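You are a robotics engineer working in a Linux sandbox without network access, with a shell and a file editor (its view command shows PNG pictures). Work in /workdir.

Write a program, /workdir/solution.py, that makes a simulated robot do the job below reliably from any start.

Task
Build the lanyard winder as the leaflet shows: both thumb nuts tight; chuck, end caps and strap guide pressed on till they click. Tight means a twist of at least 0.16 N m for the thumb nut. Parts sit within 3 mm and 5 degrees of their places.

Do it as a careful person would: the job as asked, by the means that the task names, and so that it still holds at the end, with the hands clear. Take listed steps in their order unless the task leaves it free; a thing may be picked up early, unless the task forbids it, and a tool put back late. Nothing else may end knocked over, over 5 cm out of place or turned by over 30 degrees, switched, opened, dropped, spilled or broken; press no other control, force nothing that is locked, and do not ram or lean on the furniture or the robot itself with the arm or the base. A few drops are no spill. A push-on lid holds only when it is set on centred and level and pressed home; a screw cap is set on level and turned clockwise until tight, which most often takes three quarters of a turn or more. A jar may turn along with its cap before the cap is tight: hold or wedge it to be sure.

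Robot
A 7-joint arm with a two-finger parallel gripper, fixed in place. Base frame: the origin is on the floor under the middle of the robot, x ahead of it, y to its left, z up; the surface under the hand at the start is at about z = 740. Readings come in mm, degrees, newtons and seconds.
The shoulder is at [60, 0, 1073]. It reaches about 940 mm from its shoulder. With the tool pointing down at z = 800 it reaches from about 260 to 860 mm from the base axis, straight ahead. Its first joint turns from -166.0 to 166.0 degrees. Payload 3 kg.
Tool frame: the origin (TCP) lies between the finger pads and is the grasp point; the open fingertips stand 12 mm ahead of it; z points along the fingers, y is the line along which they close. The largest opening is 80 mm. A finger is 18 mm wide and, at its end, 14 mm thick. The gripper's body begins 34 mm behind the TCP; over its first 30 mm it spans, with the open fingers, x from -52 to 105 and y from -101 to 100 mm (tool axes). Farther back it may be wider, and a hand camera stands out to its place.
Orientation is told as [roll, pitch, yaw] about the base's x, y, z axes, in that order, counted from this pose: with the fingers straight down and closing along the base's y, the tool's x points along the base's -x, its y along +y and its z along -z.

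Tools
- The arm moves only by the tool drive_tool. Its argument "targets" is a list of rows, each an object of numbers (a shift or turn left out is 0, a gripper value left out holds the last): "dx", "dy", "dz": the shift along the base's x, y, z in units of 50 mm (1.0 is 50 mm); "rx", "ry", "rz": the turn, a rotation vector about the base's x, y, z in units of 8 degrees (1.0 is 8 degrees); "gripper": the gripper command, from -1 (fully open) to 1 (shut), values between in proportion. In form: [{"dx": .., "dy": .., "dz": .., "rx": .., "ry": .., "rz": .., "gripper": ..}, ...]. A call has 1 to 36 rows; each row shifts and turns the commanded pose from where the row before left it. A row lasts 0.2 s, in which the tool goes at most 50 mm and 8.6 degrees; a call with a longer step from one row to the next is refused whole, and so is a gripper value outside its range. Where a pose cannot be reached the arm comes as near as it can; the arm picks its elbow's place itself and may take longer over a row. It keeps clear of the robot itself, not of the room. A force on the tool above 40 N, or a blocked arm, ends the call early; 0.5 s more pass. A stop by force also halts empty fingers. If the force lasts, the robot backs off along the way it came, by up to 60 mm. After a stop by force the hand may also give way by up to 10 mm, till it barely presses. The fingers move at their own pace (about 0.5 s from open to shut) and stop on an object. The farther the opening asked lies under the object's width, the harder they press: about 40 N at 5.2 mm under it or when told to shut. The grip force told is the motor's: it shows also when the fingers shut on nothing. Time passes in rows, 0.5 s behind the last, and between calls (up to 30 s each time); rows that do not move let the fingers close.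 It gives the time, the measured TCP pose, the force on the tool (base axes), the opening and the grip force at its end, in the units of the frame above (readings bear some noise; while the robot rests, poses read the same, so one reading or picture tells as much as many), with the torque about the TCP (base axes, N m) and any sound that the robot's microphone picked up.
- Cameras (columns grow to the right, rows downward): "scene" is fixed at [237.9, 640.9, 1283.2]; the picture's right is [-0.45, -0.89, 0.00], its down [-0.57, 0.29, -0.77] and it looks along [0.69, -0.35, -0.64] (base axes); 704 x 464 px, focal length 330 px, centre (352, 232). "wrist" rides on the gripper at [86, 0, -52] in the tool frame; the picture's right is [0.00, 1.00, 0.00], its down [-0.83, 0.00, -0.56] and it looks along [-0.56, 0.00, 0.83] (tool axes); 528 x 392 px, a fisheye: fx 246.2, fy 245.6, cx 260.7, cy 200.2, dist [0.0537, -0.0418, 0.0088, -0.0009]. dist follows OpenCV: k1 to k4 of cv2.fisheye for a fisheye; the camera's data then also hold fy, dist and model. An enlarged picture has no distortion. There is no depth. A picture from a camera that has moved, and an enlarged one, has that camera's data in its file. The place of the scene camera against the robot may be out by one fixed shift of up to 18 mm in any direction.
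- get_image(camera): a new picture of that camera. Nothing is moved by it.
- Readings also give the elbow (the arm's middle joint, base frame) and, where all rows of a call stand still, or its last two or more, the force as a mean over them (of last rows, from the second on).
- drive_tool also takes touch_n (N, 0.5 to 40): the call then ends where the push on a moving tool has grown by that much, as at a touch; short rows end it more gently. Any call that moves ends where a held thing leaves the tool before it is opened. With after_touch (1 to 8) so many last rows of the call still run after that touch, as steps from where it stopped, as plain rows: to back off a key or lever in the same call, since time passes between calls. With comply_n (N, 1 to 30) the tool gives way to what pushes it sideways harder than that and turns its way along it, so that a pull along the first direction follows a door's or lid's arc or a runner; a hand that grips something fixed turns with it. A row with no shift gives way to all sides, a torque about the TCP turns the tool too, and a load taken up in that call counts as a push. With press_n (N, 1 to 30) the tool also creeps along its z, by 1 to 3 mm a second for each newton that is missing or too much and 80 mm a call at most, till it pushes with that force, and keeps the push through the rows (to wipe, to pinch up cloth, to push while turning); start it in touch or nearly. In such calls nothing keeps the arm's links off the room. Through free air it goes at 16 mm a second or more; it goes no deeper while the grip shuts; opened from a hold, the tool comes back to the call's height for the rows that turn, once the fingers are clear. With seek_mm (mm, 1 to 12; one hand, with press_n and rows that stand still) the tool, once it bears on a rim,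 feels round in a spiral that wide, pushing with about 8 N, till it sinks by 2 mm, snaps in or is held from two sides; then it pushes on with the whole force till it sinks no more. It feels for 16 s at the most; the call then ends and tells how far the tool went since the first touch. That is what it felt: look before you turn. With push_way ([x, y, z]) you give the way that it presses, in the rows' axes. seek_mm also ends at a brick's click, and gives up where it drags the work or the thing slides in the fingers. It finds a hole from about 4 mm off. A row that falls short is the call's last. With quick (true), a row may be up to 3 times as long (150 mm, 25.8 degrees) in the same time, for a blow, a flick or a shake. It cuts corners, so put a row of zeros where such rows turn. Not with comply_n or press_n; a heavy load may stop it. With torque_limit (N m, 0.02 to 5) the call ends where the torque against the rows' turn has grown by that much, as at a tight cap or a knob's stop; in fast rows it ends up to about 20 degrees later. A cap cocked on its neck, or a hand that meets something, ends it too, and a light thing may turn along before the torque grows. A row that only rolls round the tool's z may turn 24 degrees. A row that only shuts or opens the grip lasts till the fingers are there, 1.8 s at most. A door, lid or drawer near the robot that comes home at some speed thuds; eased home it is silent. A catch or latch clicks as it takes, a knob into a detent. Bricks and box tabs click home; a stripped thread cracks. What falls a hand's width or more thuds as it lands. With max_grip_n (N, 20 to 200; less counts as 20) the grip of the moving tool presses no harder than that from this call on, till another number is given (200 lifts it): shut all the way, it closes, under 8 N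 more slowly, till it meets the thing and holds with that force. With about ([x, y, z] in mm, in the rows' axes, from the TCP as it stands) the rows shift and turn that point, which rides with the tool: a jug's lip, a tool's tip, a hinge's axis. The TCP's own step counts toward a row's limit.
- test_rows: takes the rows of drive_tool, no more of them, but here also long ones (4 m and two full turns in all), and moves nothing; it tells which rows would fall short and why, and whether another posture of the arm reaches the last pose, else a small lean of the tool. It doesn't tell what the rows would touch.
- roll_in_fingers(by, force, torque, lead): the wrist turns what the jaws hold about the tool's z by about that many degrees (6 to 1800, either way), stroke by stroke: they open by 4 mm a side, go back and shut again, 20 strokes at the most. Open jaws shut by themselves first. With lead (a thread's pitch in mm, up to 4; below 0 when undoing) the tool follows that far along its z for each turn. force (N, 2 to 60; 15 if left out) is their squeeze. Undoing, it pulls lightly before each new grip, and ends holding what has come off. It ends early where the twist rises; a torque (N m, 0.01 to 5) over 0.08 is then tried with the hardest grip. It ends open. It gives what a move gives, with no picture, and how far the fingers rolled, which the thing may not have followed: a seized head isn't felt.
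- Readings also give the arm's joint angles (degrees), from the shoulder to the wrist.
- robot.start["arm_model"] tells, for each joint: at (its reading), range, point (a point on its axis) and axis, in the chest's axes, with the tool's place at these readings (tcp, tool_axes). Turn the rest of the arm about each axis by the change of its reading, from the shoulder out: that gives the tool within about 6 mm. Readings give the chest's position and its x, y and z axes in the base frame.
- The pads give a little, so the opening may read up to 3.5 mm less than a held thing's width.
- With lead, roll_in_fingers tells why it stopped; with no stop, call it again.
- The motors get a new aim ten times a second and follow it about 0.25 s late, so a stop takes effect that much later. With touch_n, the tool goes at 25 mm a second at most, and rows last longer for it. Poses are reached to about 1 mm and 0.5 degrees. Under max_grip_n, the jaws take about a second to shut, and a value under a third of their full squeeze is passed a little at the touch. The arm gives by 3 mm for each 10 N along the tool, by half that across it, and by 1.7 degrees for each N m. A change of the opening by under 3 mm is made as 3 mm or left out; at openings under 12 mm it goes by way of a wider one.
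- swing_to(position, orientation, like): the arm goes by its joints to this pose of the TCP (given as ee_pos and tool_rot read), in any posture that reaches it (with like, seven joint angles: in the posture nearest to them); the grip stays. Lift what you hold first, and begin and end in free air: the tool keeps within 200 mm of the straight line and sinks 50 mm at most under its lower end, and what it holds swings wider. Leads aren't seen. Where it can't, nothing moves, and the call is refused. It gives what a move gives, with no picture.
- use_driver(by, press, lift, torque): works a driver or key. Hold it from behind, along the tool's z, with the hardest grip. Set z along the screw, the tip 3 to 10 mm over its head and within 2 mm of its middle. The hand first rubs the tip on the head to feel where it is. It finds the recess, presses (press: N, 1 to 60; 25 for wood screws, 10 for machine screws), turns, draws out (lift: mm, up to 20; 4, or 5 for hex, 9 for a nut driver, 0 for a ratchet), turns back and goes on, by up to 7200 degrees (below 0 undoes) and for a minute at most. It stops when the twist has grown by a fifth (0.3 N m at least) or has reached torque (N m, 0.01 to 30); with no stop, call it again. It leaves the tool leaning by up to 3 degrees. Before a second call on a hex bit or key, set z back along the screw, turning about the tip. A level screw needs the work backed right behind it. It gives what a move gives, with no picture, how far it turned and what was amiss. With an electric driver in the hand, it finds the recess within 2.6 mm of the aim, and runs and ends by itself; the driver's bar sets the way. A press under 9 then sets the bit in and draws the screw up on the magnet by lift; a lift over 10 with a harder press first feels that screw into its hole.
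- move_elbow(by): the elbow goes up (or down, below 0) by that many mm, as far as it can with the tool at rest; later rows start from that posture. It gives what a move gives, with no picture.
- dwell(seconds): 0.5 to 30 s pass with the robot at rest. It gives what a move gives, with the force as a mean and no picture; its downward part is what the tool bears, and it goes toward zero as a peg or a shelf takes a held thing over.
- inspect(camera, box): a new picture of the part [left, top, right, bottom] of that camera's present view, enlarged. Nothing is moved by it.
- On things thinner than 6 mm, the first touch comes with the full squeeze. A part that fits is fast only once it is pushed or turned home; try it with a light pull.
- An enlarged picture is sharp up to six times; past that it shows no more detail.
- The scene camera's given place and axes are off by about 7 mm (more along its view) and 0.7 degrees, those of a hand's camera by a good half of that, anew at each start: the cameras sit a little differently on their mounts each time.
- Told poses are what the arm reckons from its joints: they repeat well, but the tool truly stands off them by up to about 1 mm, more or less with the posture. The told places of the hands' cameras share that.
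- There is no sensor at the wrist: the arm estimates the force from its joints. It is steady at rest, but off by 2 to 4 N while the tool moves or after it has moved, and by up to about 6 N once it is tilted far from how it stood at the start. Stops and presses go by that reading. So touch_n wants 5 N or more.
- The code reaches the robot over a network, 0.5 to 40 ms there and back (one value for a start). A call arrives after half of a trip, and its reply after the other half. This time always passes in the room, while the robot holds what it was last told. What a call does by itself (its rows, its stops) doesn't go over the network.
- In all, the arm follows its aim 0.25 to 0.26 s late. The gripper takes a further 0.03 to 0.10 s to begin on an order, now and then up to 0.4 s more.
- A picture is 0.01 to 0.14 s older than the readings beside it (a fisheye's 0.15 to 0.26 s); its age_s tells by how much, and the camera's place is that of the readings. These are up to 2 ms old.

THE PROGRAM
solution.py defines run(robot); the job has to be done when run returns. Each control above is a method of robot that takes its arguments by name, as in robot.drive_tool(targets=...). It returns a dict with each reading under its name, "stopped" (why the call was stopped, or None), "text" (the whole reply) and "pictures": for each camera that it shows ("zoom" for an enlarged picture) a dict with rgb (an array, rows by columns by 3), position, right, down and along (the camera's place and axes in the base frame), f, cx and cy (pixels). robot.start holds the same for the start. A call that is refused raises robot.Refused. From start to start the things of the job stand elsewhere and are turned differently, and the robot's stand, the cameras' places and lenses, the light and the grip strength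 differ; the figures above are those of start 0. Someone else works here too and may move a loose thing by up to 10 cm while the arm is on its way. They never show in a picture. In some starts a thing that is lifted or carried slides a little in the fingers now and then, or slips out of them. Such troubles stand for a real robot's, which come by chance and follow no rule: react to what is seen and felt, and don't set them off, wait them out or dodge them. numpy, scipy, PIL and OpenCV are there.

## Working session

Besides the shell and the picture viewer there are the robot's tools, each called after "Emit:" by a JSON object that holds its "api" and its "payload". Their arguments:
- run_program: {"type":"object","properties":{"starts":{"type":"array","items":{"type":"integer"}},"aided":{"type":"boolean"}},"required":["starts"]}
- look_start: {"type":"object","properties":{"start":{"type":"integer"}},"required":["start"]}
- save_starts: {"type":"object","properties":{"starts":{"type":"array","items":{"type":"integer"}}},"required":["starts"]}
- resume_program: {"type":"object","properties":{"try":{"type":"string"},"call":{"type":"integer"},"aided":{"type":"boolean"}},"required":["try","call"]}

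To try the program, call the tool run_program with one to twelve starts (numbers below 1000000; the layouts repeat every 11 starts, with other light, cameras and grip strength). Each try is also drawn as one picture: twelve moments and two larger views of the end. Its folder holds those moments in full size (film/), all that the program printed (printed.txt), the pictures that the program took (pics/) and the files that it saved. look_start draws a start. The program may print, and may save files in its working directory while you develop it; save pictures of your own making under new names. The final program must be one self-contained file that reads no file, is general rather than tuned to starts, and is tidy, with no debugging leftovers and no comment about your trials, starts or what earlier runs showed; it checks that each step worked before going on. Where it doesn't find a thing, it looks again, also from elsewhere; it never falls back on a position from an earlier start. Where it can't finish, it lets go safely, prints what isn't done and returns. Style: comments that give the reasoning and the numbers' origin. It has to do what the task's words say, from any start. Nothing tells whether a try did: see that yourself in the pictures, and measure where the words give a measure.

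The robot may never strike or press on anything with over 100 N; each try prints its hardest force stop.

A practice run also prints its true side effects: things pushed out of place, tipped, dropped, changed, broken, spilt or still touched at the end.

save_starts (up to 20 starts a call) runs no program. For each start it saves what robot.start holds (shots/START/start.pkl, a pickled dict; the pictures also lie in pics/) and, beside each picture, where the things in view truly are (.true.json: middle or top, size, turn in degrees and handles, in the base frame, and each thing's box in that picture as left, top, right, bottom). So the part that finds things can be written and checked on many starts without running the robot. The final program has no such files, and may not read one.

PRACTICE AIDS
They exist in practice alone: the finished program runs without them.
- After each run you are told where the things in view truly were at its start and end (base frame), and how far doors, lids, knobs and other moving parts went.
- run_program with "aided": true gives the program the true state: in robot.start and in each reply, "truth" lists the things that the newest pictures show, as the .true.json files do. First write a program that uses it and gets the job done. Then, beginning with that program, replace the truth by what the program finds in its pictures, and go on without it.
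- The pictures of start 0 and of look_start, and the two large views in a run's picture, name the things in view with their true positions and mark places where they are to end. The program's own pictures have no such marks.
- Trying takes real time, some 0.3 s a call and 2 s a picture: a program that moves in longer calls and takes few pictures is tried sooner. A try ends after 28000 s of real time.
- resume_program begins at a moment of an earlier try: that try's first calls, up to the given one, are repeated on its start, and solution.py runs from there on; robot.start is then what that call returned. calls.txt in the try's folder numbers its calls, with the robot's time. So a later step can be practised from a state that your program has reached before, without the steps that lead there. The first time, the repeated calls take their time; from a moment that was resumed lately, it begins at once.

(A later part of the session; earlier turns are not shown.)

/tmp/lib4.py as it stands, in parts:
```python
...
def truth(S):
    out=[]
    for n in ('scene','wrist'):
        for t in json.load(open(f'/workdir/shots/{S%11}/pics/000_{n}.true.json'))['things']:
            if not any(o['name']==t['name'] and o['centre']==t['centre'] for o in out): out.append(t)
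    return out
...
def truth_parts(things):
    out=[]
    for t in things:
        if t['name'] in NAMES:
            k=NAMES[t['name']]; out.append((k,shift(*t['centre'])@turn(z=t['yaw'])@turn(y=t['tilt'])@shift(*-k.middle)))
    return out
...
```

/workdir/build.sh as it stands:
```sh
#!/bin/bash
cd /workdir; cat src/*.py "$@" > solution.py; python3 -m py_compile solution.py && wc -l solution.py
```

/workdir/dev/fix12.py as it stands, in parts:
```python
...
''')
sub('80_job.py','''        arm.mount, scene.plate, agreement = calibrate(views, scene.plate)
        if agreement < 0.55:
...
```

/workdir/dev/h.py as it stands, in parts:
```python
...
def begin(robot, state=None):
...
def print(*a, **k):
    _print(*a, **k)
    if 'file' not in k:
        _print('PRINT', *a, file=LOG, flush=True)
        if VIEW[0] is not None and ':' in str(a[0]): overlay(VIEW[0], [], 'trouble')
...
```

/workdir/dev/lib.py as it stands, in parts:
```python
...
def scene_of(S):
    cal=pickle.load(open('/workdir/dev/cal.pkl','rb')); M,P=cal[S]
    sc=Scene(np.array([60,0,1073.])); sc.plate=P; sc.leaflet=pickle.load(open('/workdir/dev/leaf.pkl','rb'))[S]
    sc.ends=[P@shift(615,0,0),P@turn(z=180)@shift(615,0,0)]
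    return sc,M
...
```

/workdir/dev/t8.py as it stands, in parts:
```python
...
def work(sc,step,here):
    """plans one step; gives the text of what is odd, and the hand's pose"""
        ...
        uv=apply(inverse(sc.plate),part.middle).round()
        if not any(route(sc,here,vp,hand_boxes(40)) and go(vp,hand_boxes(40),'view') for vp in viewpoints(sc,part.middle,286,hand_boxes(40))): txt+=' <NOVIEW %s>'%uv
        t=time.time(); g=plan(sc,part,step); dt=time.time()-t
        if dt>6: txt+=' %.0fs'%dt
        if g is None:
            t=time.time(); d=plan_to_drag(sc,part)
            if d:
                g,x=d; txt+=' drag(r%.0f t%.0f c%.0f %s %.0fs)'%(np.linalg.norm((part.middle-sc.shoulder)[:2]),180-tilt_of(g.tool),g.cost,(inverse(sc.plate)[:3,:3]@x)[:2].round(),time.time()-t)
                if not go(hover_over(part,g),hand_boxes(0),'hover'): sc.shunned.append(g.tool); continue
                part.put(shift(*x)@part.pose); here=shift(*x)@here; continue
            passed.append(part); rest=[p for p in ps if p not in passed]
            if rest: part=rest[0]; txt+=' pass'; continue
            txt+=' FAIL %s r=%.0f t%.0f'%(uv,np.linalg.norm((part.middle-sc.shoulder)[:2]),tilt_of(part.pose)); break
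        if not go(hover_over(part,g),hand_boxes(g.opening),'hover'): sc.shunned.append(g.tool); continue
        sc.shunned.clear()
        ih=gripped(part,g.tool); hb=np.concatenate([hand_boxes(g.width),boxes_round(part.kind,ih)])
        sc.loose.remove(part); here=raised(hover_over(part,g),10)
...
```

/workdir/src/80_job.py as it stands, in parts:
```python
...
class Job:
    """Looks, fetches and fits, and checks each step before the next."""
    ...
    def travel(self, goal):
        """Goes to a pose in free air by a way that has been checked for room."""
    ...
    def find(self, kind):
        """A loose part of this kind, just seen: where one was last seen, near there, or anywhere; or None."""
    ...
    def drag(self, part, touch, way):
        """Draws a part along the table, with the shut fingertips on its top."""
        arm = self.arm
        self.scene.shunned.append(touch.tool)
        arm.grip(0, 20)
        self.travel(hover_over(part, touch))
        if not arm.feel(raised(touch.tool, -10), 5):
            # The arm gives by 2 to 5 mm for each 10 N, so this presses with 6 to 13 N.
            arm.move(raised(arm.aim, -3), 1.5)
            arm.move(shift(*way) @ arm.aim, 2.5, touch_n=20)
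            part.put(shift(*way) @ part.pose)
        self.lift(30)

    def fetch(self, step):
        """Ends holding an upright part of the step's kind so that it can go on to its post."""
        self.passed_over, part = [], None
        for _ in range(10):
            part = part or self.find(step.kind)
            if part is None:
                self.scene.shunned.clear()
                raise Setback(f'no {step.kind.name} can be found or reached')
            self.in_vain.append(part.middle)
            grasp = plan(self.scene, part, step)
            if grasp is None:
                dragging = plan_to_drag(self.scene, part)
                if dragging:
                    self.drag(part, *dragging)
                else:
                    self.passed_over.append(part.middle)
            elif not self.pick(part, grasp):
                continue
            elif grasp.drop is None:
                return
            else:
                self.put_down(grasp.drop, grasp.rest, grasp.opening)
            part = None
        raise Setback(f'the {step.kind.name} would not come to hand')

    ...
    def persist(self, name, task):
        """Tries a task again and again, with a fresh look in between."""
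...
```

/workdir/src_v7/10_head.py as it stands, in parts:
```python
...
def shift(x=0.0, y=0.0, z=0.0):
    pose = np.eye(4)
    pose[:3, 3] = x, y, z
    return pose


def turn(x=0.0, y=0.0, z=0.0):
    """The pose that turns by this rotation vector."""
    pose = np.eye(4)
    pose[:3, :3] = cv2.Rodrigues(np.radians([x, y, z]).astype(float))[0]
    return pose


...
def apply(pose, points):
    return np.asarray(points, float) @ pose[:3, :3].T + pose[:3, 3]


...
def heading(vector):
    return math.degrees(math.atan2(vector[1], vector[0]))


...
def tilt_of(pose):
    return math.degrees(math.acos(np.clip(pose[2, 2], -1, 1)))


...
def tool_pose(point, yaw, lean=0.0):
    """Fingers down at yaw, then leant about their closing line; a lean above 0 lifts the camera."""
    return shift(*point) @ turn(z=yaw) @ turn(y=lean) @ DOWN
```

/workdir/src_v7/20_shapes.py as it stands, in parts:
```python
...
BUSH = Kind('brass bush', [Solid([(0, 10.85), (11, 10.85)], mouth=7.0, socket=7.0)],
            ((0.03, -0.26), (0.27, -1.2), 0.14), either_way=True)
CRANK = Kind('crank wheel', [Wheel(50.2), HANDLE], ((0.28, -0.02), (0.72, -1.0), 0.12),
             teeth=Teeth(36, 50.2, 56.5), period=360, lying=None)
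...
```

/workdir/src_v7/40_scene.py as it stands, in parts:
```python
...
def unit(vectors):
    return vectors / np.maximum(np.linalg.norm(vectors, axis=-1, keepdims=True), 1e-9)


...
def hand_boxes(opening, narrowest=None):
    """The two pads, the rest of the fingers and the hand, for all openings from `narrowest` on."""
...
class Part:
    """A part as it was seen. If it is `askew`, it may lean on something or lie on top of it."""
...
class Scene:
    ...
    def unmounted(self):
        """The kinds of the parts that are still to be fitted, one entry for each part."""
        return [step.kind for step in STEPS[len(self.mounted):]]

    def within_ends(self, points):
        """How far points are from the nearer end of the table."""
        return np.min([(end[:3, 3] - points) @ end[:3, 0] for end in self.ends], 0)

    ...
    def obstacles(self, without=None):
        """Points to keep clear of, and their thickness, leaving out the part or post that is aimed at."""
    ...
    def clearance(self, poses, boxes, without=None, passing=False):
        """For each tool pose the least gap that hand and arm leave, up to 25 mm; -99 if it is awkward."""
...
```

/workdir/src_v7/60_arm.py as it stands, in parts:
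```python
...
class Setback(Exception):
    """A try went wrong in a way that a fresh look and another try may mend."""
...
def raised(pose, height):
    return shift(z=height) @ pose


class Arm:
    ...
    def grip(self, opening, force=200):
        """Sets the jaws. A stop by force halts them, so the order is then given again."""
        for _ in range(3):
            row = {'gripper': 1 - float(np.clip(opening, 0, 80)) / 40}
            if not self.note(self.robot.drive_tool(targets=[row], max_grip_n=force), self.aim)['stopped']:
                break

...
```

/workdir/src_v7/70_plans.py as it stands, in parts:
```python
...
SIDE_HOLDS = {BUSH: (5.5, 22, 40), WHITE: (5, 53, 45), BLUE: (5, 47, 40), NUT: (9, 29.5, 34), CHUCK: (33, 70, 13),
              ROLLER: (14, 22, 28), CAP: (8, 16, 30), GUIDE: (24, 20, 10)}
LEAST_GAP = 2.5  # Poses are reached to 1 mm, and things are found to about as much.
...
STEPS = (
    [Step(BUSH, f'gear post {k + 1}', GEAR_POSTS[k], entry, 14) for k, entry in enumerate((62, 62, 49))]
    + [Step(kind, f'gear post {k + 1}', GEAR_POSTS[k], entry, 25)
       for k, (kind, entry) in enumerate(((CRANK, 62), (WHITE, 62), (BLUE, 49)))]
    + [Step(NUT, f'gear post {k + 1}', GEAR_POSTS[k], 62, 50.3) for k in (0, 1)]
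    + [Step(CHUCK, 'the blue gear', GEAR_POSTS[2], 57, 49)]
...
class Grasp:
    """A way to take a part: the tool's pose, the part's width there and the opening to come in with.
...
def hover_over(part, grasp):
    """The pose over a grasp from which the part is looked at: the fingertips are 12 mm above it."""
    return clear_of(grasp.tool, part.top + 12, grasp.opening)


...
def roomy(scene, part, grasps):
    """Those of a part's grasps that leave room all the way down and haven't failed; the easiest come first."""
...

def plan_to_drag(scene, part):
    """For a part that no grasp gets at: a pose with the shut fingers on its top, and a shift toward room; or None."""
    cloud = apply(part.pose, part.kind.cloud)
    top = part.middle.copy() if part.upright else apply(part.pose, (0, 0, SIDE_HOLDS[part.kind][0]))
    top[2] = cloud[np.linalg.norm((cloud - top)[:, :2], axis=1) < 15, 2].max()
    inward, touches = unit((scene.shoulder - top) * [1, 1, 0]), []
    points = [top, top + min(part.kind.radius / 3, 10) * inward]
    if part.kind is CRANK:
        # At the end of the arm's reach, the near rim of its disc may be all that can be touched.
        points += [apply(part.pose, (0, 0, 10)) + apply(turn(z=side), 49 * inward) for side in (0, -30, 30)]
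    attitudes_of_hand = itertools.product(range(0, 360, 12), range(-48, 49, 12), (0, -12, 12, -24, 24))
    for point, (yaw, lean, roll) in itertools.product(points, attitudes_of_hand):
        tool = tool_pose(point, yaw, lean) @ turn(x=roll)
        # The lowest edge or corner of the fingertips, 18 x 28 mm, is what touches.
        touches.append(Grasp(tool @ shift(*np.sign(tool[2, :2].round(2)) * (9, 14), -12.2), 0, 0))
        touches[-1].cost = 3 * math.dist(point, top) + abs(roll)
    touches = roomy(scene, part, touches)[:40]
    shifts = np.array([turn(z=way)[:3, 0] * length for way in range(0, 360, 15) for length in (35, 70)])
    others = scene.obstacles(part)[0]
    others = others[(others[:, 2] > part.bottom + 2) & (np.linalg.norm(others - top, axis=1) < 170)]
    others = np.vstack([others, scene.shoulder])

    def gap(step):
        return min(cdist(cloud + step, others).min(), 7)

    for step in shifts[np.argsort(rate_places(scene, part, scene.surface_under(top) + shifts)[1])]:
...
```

```bash
cd /workdir && sed -n 54,59p src/70_plans.py; sed -n 120,140p src/70_plans.py; sed -n 186,198p src/70_plans.py; grep -n -A12 "^drag" runs/030*/log.txt | cut -c1-230 | head -40; grep -h "^drag" runs/0[23]*/log.txt | head -30; grep -n "def finger_solids" -A10 src/*.py
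```

```text
def clear_of(tool, floor, opening):
    """The tool's pose, raised as far as the fingertips need to stay 1.5 mm over a floor."""
    lowest = tool[2, 3] + tool[2, 2] * 12.2 - abs(tool[2, 0]) * 9 - abs(tool[2, 1]) * (opening / 2 + 14.5)
    return raised(tool, max(0.0, floor + 1.5 - lowest))


def roomy(scene, part, grasps):
    """Those of a part's grasps that leave room all the way down and haven't failed; the easiest come first."""
    for failed in scene.shunned:
        grasps = [grasp for grasp in grasps if np.linalg.norm(np.r_[difference(grasp.tool, failed)]) > 14]
    handicaps = {grasp: grasp.cost for grasp in grasps}
    for share in (0, 0.5, 1):
        if not grasps:
            return []
        tools = np.array([raised(grasp.tool, share * (hover_over(part, grasp) - grasp.tool)[2, 3]) for grasp in grasps])
        gaps, sizes = np.zeros(len(grasps)), np.array([(grasp.opening, grasp.width) for grasp in grasps])
        for opening, width in np.unique(sizes, axis=0):
            alike = np.all(sizes == (opening, width), 1)
            # The crank's handle counts as an obstacle, so jaws that are to close on it are checked while open.
            boxes = hand_boxes(opening, None if part.kind is CRANK else width)
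            gaps[alike] = scene.clearance(tools[alike], boxes, part)
        for grasp, gap, strain in zip(grasps, gaps, Posture(tools, scene.shoulder).strain):
            grasp.cost = max(grasp.cost, handicaps[grasp] + cramp(gap) + strain + 0.3 * (180 - tilt_of(grasp.tool)))
        grasps = [grasp for grasp, gap in zip(grasps, gaps) if gap >= LEAST_GAP]
    return sorted(grasps, key=lambda grasp: grasp.cost)


def rate_places(scene, part, places):
    """The room that a part would have at each place, and a cost that also counts the reach and the way there."""
    points = scene.obstacles(part)[0]
    # Tall things and walls are in the way of the hand's body too, which is far wider than the fingers.
    tall = points[:, 2] > scene.table + 52
    room = (cdist(places[:, :2], points[:, :2]) - 60 * tall).min(1)
    room = np.minimum(room, scene.within_ends(places) - 100) - part.kind.radius
    # From 780 mm on, the hand has to lean outward to get there.
    reach = np.linalg.norm((places - scene.shoulder)[:, :2], axis=1)
    return room, (abs(reach - 560) / 4 + np.maximum(reach - 780, 0) - np.minimum(room, 110)
                  + np.linalg.norm(places - part.middle, axis=1) / 25)


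34:drag crank wheel [ 902.68 -291.34  765.24] [ 39.69 -13.72  -0.  ] lean 49
35-  #150 d {1 max_grip_n: 20} t212 P872.7 -281.1 829.8 R11.7 47.7 144.0 F-0.2 0.1 -4.3 T-0.11 -0.18 -0.03 w0.0/28   @j [2, 71, -34, 65, -19, 14, -122]
36-  #151 d {1} t212 P872.3 -281.3 834.8 R11.7 47.7 144.1 F-0.4 0.2 -4.4 T-0.12 -0.2 -0.13 w0.0/28   @j [2, 70, -34, 66, -19, 14, -122]
37-  #152 d {1} t213 P845.6 -281.6 835.5 R11.6 47.8 144.1 F-1.3 0.3 -3.5 T-0.24 -0.29 -0.05 w0.0/28   @j [6, 66, -37, 76, -21, 8, -119]
38-  #153 d {1} t214 P845.2 -282.0 819.8 R12.1 47.9 144.2 F-1.3 0.3 -3.3 T-0.12 -0.33 -0.06 w0.0/28   @j [6, 68, -37, 75, -21, 8, -118]
39-  #154 d {36 touch_n: 5} t221 P846.0 -282.2 777.1 R12.1 47.9 144.2 F0.3 1.6 -3.1 T-0.29 -0.04 -0.02 w0.0/28   @j [5, 75, -38, 70, -20, 8, -115]
40-  #155 d {17 touch_n: 5} t224 P846.1 -281.7 766.6 R11.8 48.1 144.1 F-0.7 1.5 -2.2 T-0.34 -0.33 -0.01 w0.0/28 STOP stopped in row 13: the force on the tool changed by as much as was asked; the commanded pose now lies on the row'
41-  #156 d {2} t225 P846.2 -281.7 766.5 R11.7 48.2 144.0 F-2.1 1.3 2.5 T-0.31 -0.35 -0.02 w0.0/28   @j [5, 76, -38, 69, -20, 7, -114]
42-  #157 d {17 touch_n: 20} t229 P885.0 -294.9 766.5 R11.6 48.2 144.0 F-3.6 2.3 -0.3 T-0.47 -0.41 0.0 w0.0/28   @j [-4, 85, -32, 45, -18, 18, -120]
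43-  #158 d {5} t231 P884.6 -295.2 792.9 R11.9 48.1 144.2 F0.0 0.7 -5.0 T-0.47 -0.17 -0.02 w0.0/28   @j [-3, 80, -32, 52, -19, 17, -121]
44-  #159 d {1} t232 P884.0 -294.6 834.0 R11.8 48.1 144.1 F0.2 0.8 -2.3 T-0.15 -0.26 -0.11 w0.0/28   @j [-2, 73, -31, 58, -20, 17, -123]
45-  #160 d {24} t237 P805.2 -256.5 898.8 R0.3 -25.0 -19.2 F0.3 0.7 -3.4 T-0.09 -0.12 -0.23 w0.0/28   @j [4, 49, -28, 85, 39, 29, -23]
46-  #161 dwell {seconds: 0.5} t238 P805.3 -256.5 898.9 R0.2 -25.0 -18.9 F0.0 0.7 -3.1 T-0.1 -0.14 -0.23 w0.0/28   @j [4, 49, -28, 85, 39, 29, -23]
--
55:drag crank wheel [ 941.5  -304.51  765.31] [-49.5  49.5   0. ] lean 49
56-  #166 d {1 max_grip_n: 20} t242 P804.2 -257.1 899.8 R0.2 -25.0 -18.9 F-1.1 0.2 -2.3 T-0.02 -0.21 -0.21 w0.0/28   @j [4, 49, -28, 86, 39, 29, -23]
57-  #167 move_elbow {by: 200} t244 P803.4 -257.5 899.6 R0.1 -25.0 -18.9 F1.1 0.6 -1.7 T-0.05 0.03 -0.24 w0.0/28  out of reach, approached as far as the arm can: row 1 @j [-12, 44, -8, 88, 12, 24, -8]
58-  #168 d {24} t249 P885.6 -293.1 835.7 R12.2 47.8 143.8 F-1.7 0.5 -2.3 T-0.35 -0.27 -0.05 w0.0/28   @j [-11, 70, -14, 54, -47, 24, -111]
59-  #169 d {1} t250 P885.3 -293.3 819.5 R12.1 47.7 144.1 F-0.3 -0.4 -4.8 T-0.3 -0.37 -0.04 w0.0/28   @j [-12, 73, -14, 53, -47, 23, -111]
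60-  #170 d {36 touch_n: 5} t258 P885.2 -293.1 777.1 R12.1 47.8 144.1 F-1.4 1.6 -2.2 T-0.36 -0.16 -0.1 w0.0/28   @j [-12, 80, -14, 45, -46, 23, -110]
61-  #171 d {17 touch_n: 5} t261 P885.7 -293.8 766.7 R11.8 48.0 144.0 F-1.5 1.2 -3.3 T-0.27 -0.18 -0.03 w0.0/28 STOP stopped in row 14: the force on the tool changed by as much as was asked; the commanded pose now lies on the row'
62-  #172 d {2} t262 P885.8 -293.7 766.6 R11.6 48.2 143.8 F-0.5 0.0 1.1 T-0.17 -0.21 -0.16 w0.0/28   @j [-13, 83, -14, 42, -46, 23, -110]
63-  #173 d {28 touch_n: 20} t268 P835.8 -243.7 766.5 R11.5 48.3 143.7 F0.2 -0.7 -0.1 T-0.17 -0.41 -0.14 w0.0/28   @j [1, 68, -27, 72, -57, 13, -88]
64-  #174 d {5} t269 P834.2 -243.6 793.5 R11.8 48.0 144.0 F-0.9 1.9 -4.0 T-0.45 -0.26 -0.29 w0.0/28   @j [1, 64, -26, 76, -57, 13, -90]
65-  #175 d {1} t270 P832.9 -242.6 833.8 R11.8 48.0 144.0 F0.1 -0.1 -3.7 T-0.16 -0.14 0.07 w0.0/28   @j [1, 58, -25, 80, -57, 14, -93]
66-  #176 d {25} t276 P795.9 -224.9 936.0 R0.2 -7.9 -17.2 F0.9 0.5 -2.5 T0.01 -0.06 0.15 w0.0/28   @j [-10, 44, -10, 75, 9, 53, -4]
67-  #177 dwell {seconds: 0.5} t277 P795.8 -225.2 936.8 R0.2 -7.9 -17.0 F0.0 1.0 -2.7 T-0.08 -0.18 0.09 w0.0/28   @j [-10, 44, -10, 75, 9, 53, -4]
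drag crank wheel [ 902.68 -291.34  765.24] [ 39.69 -13.72  -0.  ] lean 49
drag crank wheel [ 941.5  -304.51  765.31] [-49.5  49.5   0. ] lean 49
drag chuck [ 640.34 -199.08  779.62] [-49.5  49.5   0. ] lean 0
drag chuck [535.79 199.91 755.44] [-60.62  35.     0.  ] lean 0
drag chuck [534.33 200.94 751.79] [-60.62  35.     0.  ] lean 0
drag chuck [533.88 200.34 751.83] [-60.62  35.     0.  ] lean 0
drag chuck [529.92 202.37 751.83] [-60.62  35.     0.  ] lean 12
drag brass bush [ 626.05 -193.01  751.31] [-60.62 -35.     0.  ] lean 12
drag thumb nut [630.62 297.93 792.77] [-67.61 -18.12   0.  ] lean 12
drag end cap [742.46 -12.25 748.4 ] [-18.12 -67.61   0.  ] lean 0
drag thumb nut [720.05 123.16 769.95] [ 49.5 -49.5   0. ] lean 12
drag thumb nut [741.76 114.47 748.05] [ 30.31 -17.5    0.  ] lean 12
drag end cap [ 693.52 -111.36  761.55] [-49.5 -49.5   0. ] lean 49
drag roller [740.26  24.39 752.89] [-9.06 33.81  0.  ] lean 12
drag end cap [ 631.03 -544.41  747.72] [ 0. 70.  0.] lean 27
drag end cap [ 631.3  -536.51  747.7 ] [-67.61 -18.12   0.  ] lean 0
drag roller [ 536.33 -499.    754.21] [ 67.61 -18.12   0.  ] lean 17
drag end cap [ 405.72 -418.47  747.18] [-49.5  49.5   0. ] lean 0
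drag brass bush [689.57 202.59 745.11] [ 35.   -60.62   0.  ] lean 12
drag thumb nut [565.5  235.63 747.12] [-35.    60.62   0.  ] lean 17
drag chuck [530.2   80.64 751.97] [-70.   0.   0.] lean 12
drag chuck [524.2   73.14 752.01] [-67.61  18.12   0.  ] lean 12
drag roller [584.01  66.12 767.22] [-60.62  35.     0.  ] lean 52
drag roller [580.42  68.18 765.8 ] [-60.62  35.     0.  ] lean 24
drag roller [566.95  72.5  767.05] [-60.62  35.     0.  ] lean 24
drag roller [545.79  89.39 757.94] [-60.62  35.     0.  ] lean 12
drag end cap [781.07   9.88 746.61] [-35.   0.   0.] lean 12
drag end cap [781.12  31.99 747.6 ] [-35.   0.   0.] lean 17
drag end cap [760.09  32.25 747.6 ] [-24.75 -24.75   0.  ] lean 12
drag end cap [754.02  29.38 747.59] [-18.12  67.61   0.  ] lean 12
src/30_vision.py:66:def finger_solids(opening):
src/30_vision.py-67-    """The two fingers in the tool frame: pad and tip, then the part that widens toward the body."""
src/30_vision.py-68-    pieces = ((-7, 12.2, 0, 15), (-20, -7, 8, 16), (-40, -20, 10, 18))
src/30_vision.py-69-    return [Solid([(low, 9.5), (high, 9.5)], (0, side * (opening / 2 + inner + thick / 2)), longer=thick / 2 - 9.5)
src/30_vision.py-70-            for side in (-1, 1) for low, high, inner, thick in pieces]
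src/30_vision.py-71-
src/30_vision.py-72-
src/30_vision.py-73-class Outline:
src/30_vision.py-74-    """The edges of a shape that a view shows, given the shape's pose and what may hide it."""
src/30_vision.py-75-
src/30_vision.py-76-    def __init__(self, view, solids, pose, others=(), spacing=5.0):
```

```bash
cd /workdir && cat > dev/t33.py <<'EOF'
exec(open('/workdir/dev/lib.py').read())
sc,M=scene_of(13); sc.leaflet=shift(0,-2000)@sc.leaflet; sc.ends=[shift(0,3000)@turn(z=90),shift(0,-3000)@turn(z=-90)]
def limit(att,opening,h):
    T=[]
    for yaw,lean,roll in att:
        tool=tool_pose((60,0,sc.table+h),yaw,lean)@turn(x=roll)
        T.append(tool@shift(*np.sign(tool[2,:2].round(2))*(9,14+opening/2),-12.2))
    T=np.array(T); att=np.array(att); best=None
    for r in range(870,940,2):
        g=sc.clearance(shift(r)@T,hand_boxes(opening))
        if (g>=LEAST_GAP).any(): best=(r,int((g>=LEAST_GAP).sum()),att[g.argmax()],round(g.max(),1))
    return best
P=lambda *a:list(itertools.product(*a))
for h in (11,24):
  for op in (0,80):
    print(h,op,'coarse',limit(P(range(0,360,12),range(-48,49,12),(-12,12,-24,24)),op,h))
    print(h,op,'mid',limit(P(range(0,360,12),range(-54,55,12),(-12,12,-24,24)),op,h))
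    print(h,op,'fine',limit(P(range(0,360,4),range(-60,61,4),(-4,4,-12,12,-24,24,-36,36,-48,48)),op,h),flush=True)
EOF
timeout 550 python dev/t33.py
```

```text
11 0 coarse (892, 1, array([192,  48, -24]), np.float64(6.6))
11 0 mid (894, 2, array([168,  54, -12]), np.float64(7.9))
11 0 fine (894, 22, array([164,  48,  -4]), np.float64(16.3))
11 80 coarse (908, 1, array([156,  48, -12]), np.float64(20.7))
11 80 mid (912, 2, array([156,  54, -12]), np.float64(12.8))
11 80 fine (916, 12, array([148,  56,  -4]), np.float64(8.1))
24 0 coarse (896, 1, array([192,  48, -24]), np.float64(19.6))
24 0 mid (898, 1, array([168,  54, -12]), np.float64(20.9))
24 0 fine (900, 6, array([156,  60,  -4]), np.float64(14.6))
24 80 coarse (912, 1, array([156,  48, -12]), np.float64(25.0))
24 80 mid (916, 2, array([156,  54, -12]), np.float64(25.0))
24 80 fine (920, 12, array([148,  56,  -4]), np.float64(21.1))
```

```bash
cd /workdir && cat > dev/fix13.py <<'EOF'
import sys; sys.path.insert(0,'dev'); from ed import sub
s=open('src/70_plans.py').read()
a=s.index('def plan_to_drag'); b=s.index("    shifts = np.array([turn(z=way)[:3, 0] * length")
new='''def touches_on(points, opening, yaws, leans, rolls):
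    """Ways to set a fingertip on one of some points; the first point and a level hand are preferred."""
    touches = []
    for point, yaw, lean, roll in itertools.product(points, yaws, leans, rolls):
        tool = tool_pose(point, yaw, lean) @ turn(x=roll)
        # The lowest edge or corner of the fingertips, each 18 x 14 mm, is what touches.
        corner = np.sign(tool[2, :2].round(2)) * (9, 14 + opening / 2)
        touches.append(Grasp(tool @ shift(*corner, -12.2), opening, opening))
        touches[-1].cost = 3 * math.dist(point, points[0]) + abs(roll)
    return touches


def plan_to_drag(scene, part):
    """For a part that no grasp gets at: a pose with a fingertip on its top, and a shift toward room; or None."""
    cloud = apply(part.pose, part.kind.cloud)
    top = part.middle.copy() if part.upright else apply(part.pose, (0, 0, SIDE_HOLDS[part.kind][0]))
    top[2] = cloud[np.linalg.norm((cloud - top)[:, :2], axis=1) < 15, 2].max()
    inward = unit((scene.shoulder - top) * [1, 1, 0])
    points = [top, top + min(part.kind.radius / 3, 10) * inward]
    if part.kind is CRANK:
        # At the end of the arm's reach, the near rim of its disc may be all that can be touched.
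        points += [apply(part.pose, (0, 0, 10)) + apply(turn(z=side), 49 * inward) for side in (0, -30, 30)]
    shut = touches_on(points, 0, range(0, 360, 12), range(-48, 49, 12), (0, -12, 12, -24, 24))
    # Leant far out and turned aside, the wide open hand gets some 20 mm farther with one finger than the shut one.
    spread = touches_on(points, 80, heading(inward) + np.arange(-48, 49, 4), (44, 48, 52, 56), (-4, 4, -12, 12))
    touches = (roomy(scene, part, shut) or roomy(scene, part, spread))[:40]
'''
open('src/70_plans.py','w').write(s[:a]+new+s[b:])
F='80_job.py'
sub(F,'''"""Draws a part along the table, with the shut fingertips on its top."""''','''"""Draws a part along the table, with a fingertip on its top."""''')
sub(F,'''        arm.grip(0, 20)
        self.travel(hover_over(part, touch))''','''        arm.grip(touch.opening, 20)
        self.travel(hover_over(part, touch))''')
sub(F,'''                raise Setback(f'no {step.kind.name} can be found or reached')
''','''                raise Setback(f'no {step.kind.name} ' + ('lies within reach' if self.passed_over else 'is to be seen'))
''')
EOF
python dev/fix13.py; awk 'length>120' src/*.py; sed -i "s/go(hover_over(part,g),hand_boxes(0),'hover')/go(hover_over(part,g),hand_boxes(g.opening),'hover')/" dev/t8.py
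cat > dev/t34.py <<'EOF'
import sys; A=sys.argv[1:]; sys.argv=sys.argv[:1]+['[]']
exec(open('/workdir/dev/t8.py').read())
# the worker's move on each layout's far parts
for S in eval(A[0]):
    rng=np.random.default_rng(S)
    base=truth_parts(truth(S))
    for j,(k,T) in enumerate(base):
        r0=np.linalg.norm(apply(T,k.middle)[:2]-(60,0))
        if r0<825: continue
        for trial in range(3):
            sc,M=scene_of(S); i=max(n for n,s in enumerate(STEPS) if s.kind is k)
            sc.mounted=[Part(s.kind,sc.plate@shift(*s.post,s.foot)) for s in STEPS[:i]]
            sc.loose=[Part(kk,raised(TT,sc.table-740),1.2) for kk,TT in base if kk is not k and kk in sc.unmounted()]
            for _ in range(100):
                a=heading(T[:2,3]-(60,0))+rng.uniform(-70,70); p=Part(k,shift(*turn(z=a)[:3,0]*rng.uniform(50,100))@raised(T,sc.table-740),1.2)
                c=apply(p.pose,k.cloud)
                if cdist(c[:,:2],sc.obstacles()[0][:,:2]).min()>15 and sc.within_ends(c).min()>10: break
            else: continue
            sc.loose.append(p); r=np.linalg.norm(p.middle[:2]-(60,0))
            txt,_=work(sc,STEPS[i],tool_pose((520,0,950),0))
            print(S,k.name,'r%.0f'%r,txt,flush=True)
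EOF
cat > dev/t35.py <<'EOF'
import sys; sys.argv=sys.argv[:1]+['[]']
exec(open('/workdir/dev/t8.py').read())
sc,M=scene_of(13); sc.mounted=[Part(s.kind,sc.plate@shift(*s.post,s.foot)) for s in STEPS[:2]]
sc.loose=[Part(k,T,1.2) for k,T in truth_parts(truth(13)) if k is not BUSH]+[Part(BUSH,shift(965,-103,sc.table),1.2)]
print(work(sc,STEPS[2],tool_pose((520,0,950),0))[0])
EOF
python dev/t35.py; (OMP_NUM_THREADS=1 timeout 500 python dev/t34.py "range(11,17)" > v/a.txt &  OMP_NUM_THREADS=1 timeout 500 python dev/t34.py "range(17,22)" > v/b.txt; wait); cat v/a.txt v/b.txt | cut -c1-150
```

```text
 drag(r911 t53 c60 [ -0. -70.] 0s)
11 chuck r889  drag(r889 t49 c90 [-61. -35.] 0s)
11 chuck r879  drag(r879 t48 c35 [-70.  -0.] 0s)
11 chuck r898  drag(r898 t56 c30 [-61. -35.] 0s)
12 crank wheel r927  drag(r927 t48 c192 [-18. -68.] 1s)
12 crank wheel r889  drag(r889 t49 c39 [  0. -70.] 1s)
12 crank wheel r903  drag(r903 t48 c59 [  0. -70.] 1s)
13 brass bush r919  drag(r919 t56 c57 [ 61. -35.] 0s)
13 brass bush r905  drag(r905 t44 c27 [ 61. -35.] 1s)
13 brass bush r911  FAIL [-435.   97.    5.] r=911 t0
14 crank wheel r939  drag(r939 t49 c212 [ -0. -70.] 0s)
14 crank wheel r974  FAIL [-396.  229.   25.] r=974 t0
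14 crank wheel r964  drag(r964 t56 c199 [ -0. -70.] 1s)
14 chuck r917  drag(r917 t52 c31 [-50. -49.] 0s)
14 chuck r924  drag(r924 t48 c60 [-61. -35.] 0s)
14 chuck r890  drag(r890 t48 c28 [-61. -35.] 0s)
15 crank wheel r952  drag(r952 t44 c181 [ 50. -49.] 1s)
15 crank wheel r919  drag(r919 t48 c178 [ 18. -68.] 1s)
15 crank wheel r927  drag(r927 t48 c180 [ 35. -61.] 1s)
16 crank wheel r949  drag(r949 t44 c179 [  0. -70.] 1s) drag(r892 t48 c28 [ 35. -61.] 1s)
16 crank wheel r917  drag(r917 t48 c178 [-18. -68.] 1s)
16 crank wheel r927  drag(r927 t36 c176 [  0. -70.] 1s)
16 blue gear r894  drag(r894 t48 c51 [ 68. -18.] 0s)
16 blue gear r878 
16 blue gear r897  drag(r897 t49 c41 [ 61. -35.] 0s)
19 crank wheel r963  drag(r963 t56 c199 [ -0. -70.] 1s)
19 crank wheel r914 
19 crank wheel r946  drag(r946 t44 c191 [ 35. -61.] 1s)
19 white gear r890  drag(r890 t48 c39 [ 61. -35.] 0s)
19 white gear r916  drag(r916 t52 c31 [ 61. -35.] 0s)
19 white gear r867 
20 brass bush r896  drag(r896 t49 c53 [-25. -25.] 0s) <NOROUTE hover> drag(r896 t44 c26 [ 61. -35.] 1s)
20 brass bush r881 
20 brass bush r885  <NOROUTE hover>
20 white gear r935  FAIL [-359.  225.   13.] r=935 t0
20 white gear r930  FAIL [-346.  226.   13.] r=930 t0
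20 white gear r917  FAIL [-299.  234.   12.] r=917 t0
20 roller r886  <NOROUTE hover> drag(r886 t48 c27 [-61. -35.] 0s)
20 roller r878 
20 roller r891  drag(r891 t48 c28 [-35. -61.] 0s)
21 blue gear r948  FAIL [-572.   98.   17.] r=948 t0
21 blue gear r932  FAIL [-544.  104.   17.] r=932 t0
21 blue gear r979  FAIL [-579.  135.   17.] r=979 t0
```

```bash
cd /workdir && ./build.sh dev/h.py; ls dev/*.py | tr '\n' ' '; grep -l "drag" dev/e*.py dev/r*.py
```

```text
2284 solution.py
dev/c1.py dev/c2.py dev/c3.py dev/d1.py dev/d10.py dev/d11.py dev/d12.py dev/d13.py dev/d14.py dev/d15.py dev/d16.py dev/d2.py dev/d3.py dev/d4.py dev/d5.py dev/d6.py dev/d7.py dev/d8.py dev/d9.py dev/e1.py dev/e2.py dev/e3.py dev/e4.py dev/e5.py dev/e6.py dev/ed.py dev/fix1.py dev/fix10.py dev/fix11.py dev/fix12.py dev/fix13.py dev/fix2.py dev/fix3.py dev/fix4.py dev/fix5.py dev/fix6.py dev/fix7.py dev/fix8.py dev/fix9.py dev/h.py dev/inj.py dev/lib.py dev/m1.py dev/m1b.py dev/m2.py dev/m3.py dev/meas.py dev/mont.py dev/mv.py dev/mv2.py dev/pics.py dev/q.py dev/r1.py dev/r10.py dev/r2.py dev/r3.py dev/r4.py dev/r5.py dev/r6.py dev/r7.py dev/r8.py dev/r9.py dev/sm.py dev/sv.py dev/t1.py dev/t10.py dev/t11.py dev/t12.py dev/t13.py dev/t2.py dev/t20.py dev/t21.py dev/t22.py dev/t23.py dev/t24.py dev/t25.py dev/t26.py dev/t27.py dev/t28.py dev/t29.py dev/t3.py dev/t30.py dev/t31.py dev/t32.py dev/t33.py dev/t34.py dev/t35.py dev/t4.py dev/t5.py dev/t6.py dev/t7.py dev/t7b.py dev/t8.py dev/t9.py dev/tidy1.py dev/tidy2.py dev/tour.py dev/w.py dev/x1.py dev/xlib.py dev/r10.py
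```

Emit:
{"api": "run_program", "payload": {"starts": [233,235]}}

```text
start 233: the program ran to its end; ended at 1375 s after 774 calls; force stops 0; side effects: none; picture: runs/044_start233/film.png
truly, at the start (base frame, mm): brass bush middle [593.0, -134.0, 745.0], turned -117.0 degrees; brass bush middle [617.0, 21.0, 745.0], turned 75.0 degrees; brass bush middle [917.0, -36.0, 745.0], turned -157.0 degrees; crank wheel middle [857.0, -140.0, 765.0], turned 155.0 degrees; white gear middle [621.0, -78.0, 752.0], turned 37.0 degrees; blue gear middle [716.0, -172.0, 756.0], turned -121.0 degrees; guide roller middle [622.0, -471.0, 754.0], turned -155.0 degrees; guide roller middle [506.0, -632.0, 754.0], turned 160.0 degrees; guide roller middle [390.0, -258.0, 754.0], turned 127.0 degrees; thumb nut middle [124.0, -614.0, 747.0], turned 147.0 degrees; thumb nut middle [478.0, -233.0, 747.0], turned 19.0 degrees; card chuck middle [361.0, -640.0, 752.0], turned -38.0 degrees; end cap middle [312.0, -481.0, 747.0], turned 34.0 degrees; end cap middle [422.0, -585.0, 747.0], turned -142.0 degrees; end cap middle [336.0, -509.0, 747.0], turned -8.0 degrees; strap guide middle [408.0, -691.0, 750.0], turned 32.0 degrees
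truly, at the end (base frame, mm): crank wheel middle [665.0, -282.0, 790.0], turned -135.0 degrees; white gear middle [609.0, -338.0, 777.0], turned 79.0 degrees; blue gear middle [577.0, -370.0, 781.0], turned 95.0 degrees; guide roller middle [511.0, -394.0, 826.0], turned -119.0 degrees; guide roller middle [477.0, -428.0, 826.0], turned -156.0 degrees; guide roller middle [535.0, -452.0, 826.0], turned 121.0 degrees; thumb nut middle [609.0, -338.0, 797.0], turned -105.0 degrees; thumb nut middle [664.0, -283.0, 797.0], turned 37.0 degrees; card chuck middle [577.0, -370.0, 810.0], turned 45.0 degrees; end cap middle [477.0, -428.0, 848.0], turned 70.0 degrees; end cap middle [535.0, -452.0, 848.0], turned -127.0 degrees; end cap middle [511.0, -394.0, 848.0], turned 18.0 degrees; strap guide middle [499.0, -489.0, 821.0], turned -135.0 degrees; winder base middle [587.0, -361.0, 795.0], turned -135.0 degrees; winder leaflet middle [789.0, -535.0, 873.0], turned -133.0 degrees
brass bush on gear post 3: the brass bush left the fingers
brass bush on gear post 3: the brass bush left the fingers
The winder is built: every part was seen on its seat, the nuts are tight and the push fits are home.
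real 1526 cpu 107

start 235: the program ran to its end; ended at 1403 s after 782 calls; force stops 0; side effects: none; picture: runs/044_start235/film.png
truly, at the start (base frame, mm): brass bush middle [463.0, 216.0, 745.0], turned -148.0 degrees; brass bush middle [441.0, 11.0, 745.0], turned -2.0 degrees; brass bush middle [718.0, 268.0, 745.0], turned -5.0 degrees; crank wheel middle [824.0, 417.0, 765.0], turned -38.0 degrees; white gear middle [580.0, 412.0, 752.0], turned -96.0 degrees; blue gear middle [573.0, 554.0, 756.0], turned -33.0 degrees; guide roller middle [785.0, -166.0, 754.0], turned 2.0 degrees; guide roller middle [642.0, -195.0, 754.0], turned -2.0 degrees; guide roller middle [589.0, -213.0, 754.0], turned 135.0 degrees; thumb nut middle [495.0, -73.0, 747.0], turned 39.0 degrees; thumb nut middle [665.0, -433.0, 747.0], turned -77.0 degrees; card chuck middle [471.0, -294.0, 752.0], turned 165.0 degrees; end cap middle [744.0, -103.0, 747.0], turned 128.0 degrees; end cap middle [561.0, -410.0, 747.0], turned 5.0 degrees; strap guide middle [698.0, -365.0, 750.0], turned 38.0 degrees
truly, at the end (base frame, mm): crank wheel middle [619.0, 170.0, 790.0], turned -90.0 degrees; white gear middle [619.0, 91.0, 777.0], turned -53.0 degrees; blue gear middle [620.0, 46.0, 781.0], turned -171.0 degrees; guide roller middle [590.0, -66.0, 826.0], turned 52.0 degrees; guide roller middle [589.0, -17.0, 826.0], turned 8.0 degrees; guide roller middle [648.0, -41.0, 826.0], turned 155.0 degrees; thumb nut middle [619.0, 170.0, 797.0], turned 80.0 degrees; thumb nut middle [619.0, 91.0, 797.0], turned 40.0 degrees; card chuck middle [620.0, 46.0, 810.0], turned -90.0 degrees; end cap middle [648.0, -41.0, 848.0], turned -143.0 degrees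; end cap middle [590.0, -17.0, 848.0], turned 157.0 degrees; end cap middle [590.0, -65.0, 848.0], turned 63.0 degrees; strap guide middle [648.0, -93.0, 821.0], turned -90.0 degrees; winder base middle [619.0, 60.0, 795.0], turned -90.0 degrees; winder leaflet middle [885.0, 102.0, 873.0], turned -90.0 degrees
crank wheel on gear post 1: the crank wheel is no longer where it was seen
The winder is built: every part was seen on its seat, the nuts are tight and the push fits are home.
real 1662 cpu 97
```

```bash
cd /workdir; grep -h "^drag\|^calibrate" runs/044*/log.txt; grep -v '^  #' runs/044_start233/log.txt | sed -n '/===== brass bush on gear post 3/,/===== crank/p' | cut -c1-190; grep "== state \(survey\|done[0-5]\) " runs/044*/log.txt; cat dev/r10.py
```

```text
calibrate 6 views 0.79 [-1.89  2.35 -9.61 -0.14 -0.06 -0.32]
calibrate 6 views 0.81 [-3.97  7.05 11.74  0.1   0.21  0.67]
===== brass bush on gear post 3 real 101 cpu 19
take_in [('brass bush', [917.0, -35.0, 747.0], 0, np.float64(1.39)), ('crank wheel', [857.0, -138.0, 766.0], 0, np.float64(1.16))]
pick brass bush [916.66 -34.72 746.89] lean 25 cost 15 drop
picked True [916.25 -34.94 746.51]
PRINT brass bush on gear post 3: the brass bush left the fingers
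take_in [('brass bush', [611.0, 85.0, 747.0], 0, np.float64(1.38)), ('crank wheel', [858.0, -138.0, 766.0], 0, np.float64(1.17)), ('white gear', [622.0, -77.0, 753.0], 0, np.float64(1.07))]
===== brass bush on gear post 3 real 125 cpu 23
take_in [('brass bush', [612.0, 85.0, 747.0], 0, np.float64(1.38))]
pick brass bush [611.54  85.39 746.9 ] lean 0 cost 14 
picked True [611.48  85.04 746.96]
== state held2 call 135
PRINT brass bush on gear post 3: the brass bush left the fingers
take_in [('brass bush', [581.0, -311.0, 761.0], 0, np.float64(1.29)), ('thumb nut', [479.0, -234.0, 749.0], 0, np.float64(1.28)), ('roller', [624.0, -471.0, 755.0], 0, np.float64(1.2))]
===== brass bush on gear post 3 real 148 cpu 27
winder_in 0.86 [-0.12  0.15 -0.01]
see_mounted uvz [13.75  0.19 26.19] tilt 0.0 yaw -0.1 above 12.20 agree 0.09
winder_in 0.88 [-0.4   0.73 -0.13]
see_mounted uvz [13.44  0.79 25.65] tilt 0.0 yaw -0.1 above 11.78 agree 0.05
winder_in 0.87 [ 0.15 -0.03 -0.19]
see_mounted uvz [14.14 -0.02 25.97] tilt 0.0 yaw -0.0 above 12.17 agree 0.08
take_in [('thumb nut', [479.0, -233.0, 749.0], 0, np.float64(1.37)), ('brass bush', [581.0, -311.0, 761.0], 0, np.float64(1.25)), ('roller', [624.0, -471.0, 755.0], 0, np.float64(1.18))]
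pick brass bush [ 580.54 -310.65  760.89] lean 0 cost 33 
picked True [ 579.63 -310.42  761.23]
== state held2 call 169
see_held 0.761384342263095 shift [-0.46 -0.59 -0.1 ] turn [ 0.04  0.42 -0.  ]
winder_in 0.69 [-0.6  -0.79 -0.29]
lined up brass bush on gear post 3 uvz [13.3  -0.79 13.71] tilt 0.0 yaw 29.9 home z 770.9
== state lined2 call 176
winder_in 0.82 [-0.6  -0.84 -0.04]
see_mounted uvz [13.32 -0.76 14.19] tilt 0.0 yaw -0.0 above 0.24 agree 0.86
== state done2 call 182
===== crank wheel on gear post 1 real 184 cpu 30
runs/044_start233/log.txt:== state survey call 34
runs/044_start233/log.txt:== state done0 call 66
runs/044_start233/log.txt:== state done1 call 97
runs/044_start233/log.txt:== state done2 call 182
runs/044_start233/log.txt:== state done3 call 209
runs/044_start233/log.txt:== state done4 call 236
runs/044_start233/log.txt:== state done5 call 265
runs/044_start235/log.txt:== state survey call 34
runs/044_start235/log.txt:== state done0 call 64
runs/044_start235/log.txt:== state done1 call 95
runs/044_start235/log.txt:== state done2 call 125
runs/044_start235/log.txt:== state done3 call 166
runs/044_start235/log.txt:== state done4 call 195
runs/044_start235/log.txt:== state done5 call 226
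def run(robot):
    job = begin(robot); sc = job.scene
    job.survey()
    for kind in (BLUE, BUSH, CRANK, CAP, ROLLER, NUT, CHUCK, GUIDE):
        try:
            part = job.find(kind, [])
            for n in range(2):
                touch, way = plan_to_drag(sc, part); was = part.middle.copy()
                if n:  # as leant as at the far limit
                    bearing = heading(part.middle - sc.shoulder)
                    tool = tool_pose(apply(touch.tool, (*-np.sign(touch.tool[2, :2].round(2)) * (9, 14), 12.2)), bearing, -45)
                    cands = [tool_pose(tool[:3, 3], bearing + y, l) for y, l in ((0, -45), (0, 45), (180, 45), (180, -45))]
                    cands = [Grasp(t @ shift(*np.sign(t[2, :2].round(2)) * (9, 14), -12.2), 0, 0) for t in cands if t[:3, 2] @ (part.middle - sc.shoulder) * 1 > 0 and (t[:2, 2] @ (part.middle - sc.shoulder)[:2]) > 0]
                    cands = roomy(sc, part, cands)
                    if not cands: break
                    touch = cands[0]; way = unit((sc.shoulder - part.middle) * [1, 1, 0]) * 30
                job.drag(part, touch, way); sc.shunned.clear()
                snap('dragged', part.middle, 70)
                part = job.find(kind, [])
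                print('DRAG', kind.name, 'r %.0f' % np.linalg.norm((was - sc.shoulder)[:2]), 'tilt %.0f' % (180 - tilt_of(touch.tool)), 'asked', way, 'got', part.middle - was, 'tilt %.0f' % tilt_of(part.pose))
        except Exception: print(traceback.format_exc())
```

```bash
cd /workdir && cat > dev/r11.py <<'EOF'
def push_out(job, kind, bearing, r):
    sc = job.scene; target = sc.shoulder + turn(z=bearing)[:3, 0] * r
    for n in range(7):
        part = job.find(kind); way = (target - part.middle) * [1, 1, 0]; d = np.linalg.norm(way)
        print('AT', kind.name, part.middle, 'r %.0f' % np.linalg.norm((part.middle - sc.shoulder)[:2]), 'tilt %.0f' % tilt_of(part.pose))
        if np.linalg.norm((part.middle - sc.shoulder)[:2]) > r - 5: return
        if d > 60: way *= min(150, d - 40) / d
        top = part.middle.copy(); cloud = apply(part.pose, kind.cloud)
        top[2] = cloud[np.linalg.norm((cloud - top)[:, :2], axis=1) < 15, 2].max()
        inward = unit((sc.shoulder - top) * [1, 1, 0])
        pts = [top] + [apply(part.pose, (0, 0, 10)) + 49 * inward] * (kind is CRANK)
        c = roomy(sc, part, touches_on(pts, 0, range(0, 360, 12), range(-48, 49, 12), (0,)))
        c += roomy(sc, part, touches_on(pts, 80, heading(inward) + np.arange(-48, 49, 4), (44, 48, 52, 56), (-4, 4, -12, 12)))
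        t = next((t for t in c if sc.clearance([shift(*x) @ t.tool for x in np.linspace(0, way, 8)], hand_boxes(t.opening), part).min() >= 2.5), None)
        if t is None: print('no push'); return
        _drag(job, part, t, way); sc.shunned.clear()
_drag = Job.drag
def drag(self, part, t, way):
    print('DRAG', part.kind.name, part.middle, 'r %.0f' % np.linalg.norm((part.middle - self.scene.shoulder)[:2]), 'open', t.opening, 'way', way)
    _drag(self, part, t, way)
Job.drag = drag
def run(robot):
    job = begin(robot, '/workdir/runs/044_start233/s_done1.pkl')
    for i, bearing, r in ((2, -2, 913), (3, -7, 956), (4, -4, 918)):
        try:
            push_out(job, STEPS[i].kind, bearing, r)
            job.persist(STEPS[i].name, partial(job.fit, STEPS[i])); print('OK', i)
        except Exception: print(traceback.format_exc()); break
EOF
./build.sh dev/h.py dev/r11.py
```

```text
2312 solution.py
```

Emit:
{"api": "resume_program", "payload": {"try": "044_start233", "call": 97}}

```text
start 233: the program ran to its end; ended at 761 s after 310 calls; force stops 0; side effects: none; picture: runs/045_start233/film.png
truly, at the start (base frame, mm): brass bush middle [593.0, -134.0, 745.0], turned -117.0 degrees; brass bush middle [617.0, 21.0, 745.0], turned 75.0 degrees; brass bush middle [917.0, -36.0, 745.0], turned -157.0 degrees; crank wheel middle [857.0, -140.0, 765.0], turned 155.0 degrees; white gear middle [621.0, -78.0, 752.0], turned 37.0 degrees; blue gear middle [716.0, -172.0, 756.0], turned -121.0 degrees; guide roller middle [622.0, -471.0, 754.0], turned -155.0 degrees; guide roller middle [506.0, -632.0, 754.0], turned 160.0 degrees; guide roller middle [390.0, -258.0, 754.0], turned 127.0 degrees; thumb nut middle [124.0, -614.0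, 747.0], turned 147.0 degrees; thumb nut middle [478.0, -233.0, 747.0], turned 19.0 degrees; card chuck middle [361.0, -640.0, 752.0], turned -38.0 degrees; end cap middle [312.0, -481.0, 747.0], turned 34.0 degrees; end cap middle [422.0, -585.0, 747.0], turned -142.0 degrees; end cap middle [336.0, -509.0, 747.0], turned -8.0 degrees; strap guide middle [408.0, -691.0, 750.0], turned 32.0 degrees
truly, at the end (base frame, mm): brass bush middle [577.0, -371.0, 759.0], turned -156.0 degrees; crank wheel middle [665.0, -283.0, 790.0], turned -135.0 degrees; white gear middle [609.0, -338.0, 777.0], turned -167.0 degrees; blue gear middle [716.0, -172.0, 756.0], turned -121.0 degrees; guide roller middle [622.0, -471.0, 754.0], turned -155.0 degrees; guide roller middle [506.0, -632.0, 754.0], turned 160.0 degrees; guide roller middle [390.0, -258.0, 754.0], turned 127.0 degrees; thumb nut middle [124.0, -614.0, 747.0], turned 147.0 degrees; thumb nut middle [478.0, -233.0, 747.0], turned 19.0 degrees; card chuck middle [361.0, -640.0, 752.0], turned -38.0 degrees; end cap middle [312.0, -481.0, 747.0], turned 34.0 degrees; end cap middle [422.0, -585.0, 747.0], turned -142.0 degrees; end cap middle [336.0, -509.0, 747.0], turned -8.0 degrees; strap guide middle [408.0, -691.0, 750.0], turned 32.0 degrees; winder base middle [587.0, -361.0, 795.0], turned -135.0 degrees; winder leaflet middle [789.0, -535.0, 873.0], turned -133.0 degrees
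AT brass bush [916.75 -34.5  746.9 ] r 857 tilt 0
AT brass bush [971.77 -33.2  746.89] r 912 tilt 0
DRAG brass bush [972.08 -33.3  746.89] r 913 open 80 way [-70.   0.   0.]
brass bush on gear post 3: the brass bush left the fingers
brass bush on gear post 3: the brass bush left the fingers
OK 2
AT crank wheel [ 857.38 -138.4   766.46] r 809 tilt 0
AT crank wheel [ 968.82 -120.64  766.48] r 917 tilt 0
AT crank wheel [1008.77 -116.5   766.28] r 956 tilt 0
DRAG crank wheel [1008.76 -116.6   766.31] r 956 open 80 way [-70.   0.   0.]
OK 3
AT white gear [621.64 -77.67 753.45] r 567 tilt 0
AT white gear [770.94 -71.16 753.46] r 714 tilt 0
AT white gear [920.8  -64.13 753.42] r 863 tilt 0
AT white gear [976.08 -63.4  753.4 ] r 918 tilt 0
DRAG white gear [975.83 -63.51 753.43] r 918 open 80 way [-67.61 -18.12   0.  ]
OK 4
```

```bash
cd /workdir && ./build.sh && rm -rf src_v8 && cp -r src src_v8
awk 'length>120' solution.py; grep -n "open(\|pickle\|imwrite\|truth\|TODO\|XXX" solution.py | grep -v "lower_and_open"; grep -n "print(" solution.py
python - <<'EOF'
import ast,re,collections
s=open('solution.py').read(); t=ast.parse(s)
words=collections.Counter(re.findall(r'\w+',s))
names=[n.name for n in ast.walk(t) if isinstance(n,(ast.FunctionDef,ast.ClassDef))]+[x.id for n in t.body if isinstance(n,ast.Assign) for x in ast.walk(n.targets[0]) if isinstance(x,ast.Name)]
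names+=[a.asname or a.name for n in t.body if isinstance(n,(ast.Import,ast.ImportFrom)) for a in n.names]
print('unused:',[n for n in names if words[n]<2])
EOF
OMP_NUM_THREADS=1 timeout 400 python dev/t8.py "range(0,60,8)" | cut -c1-200
```

```text
2117 solution.py
2084:                print(f'{name}: {trouble}')
2104:            print(f'on leaving: {trouble}')
2114:        print(f'Stopped: {trouble}. Not done:', '; '.join(step.name for step in STEPS[len(job.scene.mounted):]))
2116:        print('The winder is built: every part was seen on its seat, the nuts are tight and the push fits are home.')
unused: []
0  15 strap guide: drag(r748 t0 c6 [-68. -18.] 0s); 6s
8  8s
16  7s
24  6s
32  4 white gear: drag(r886 t52 c98 [-18. -68.] 0s); 9s
40  7s
48  6s
56  7s
```

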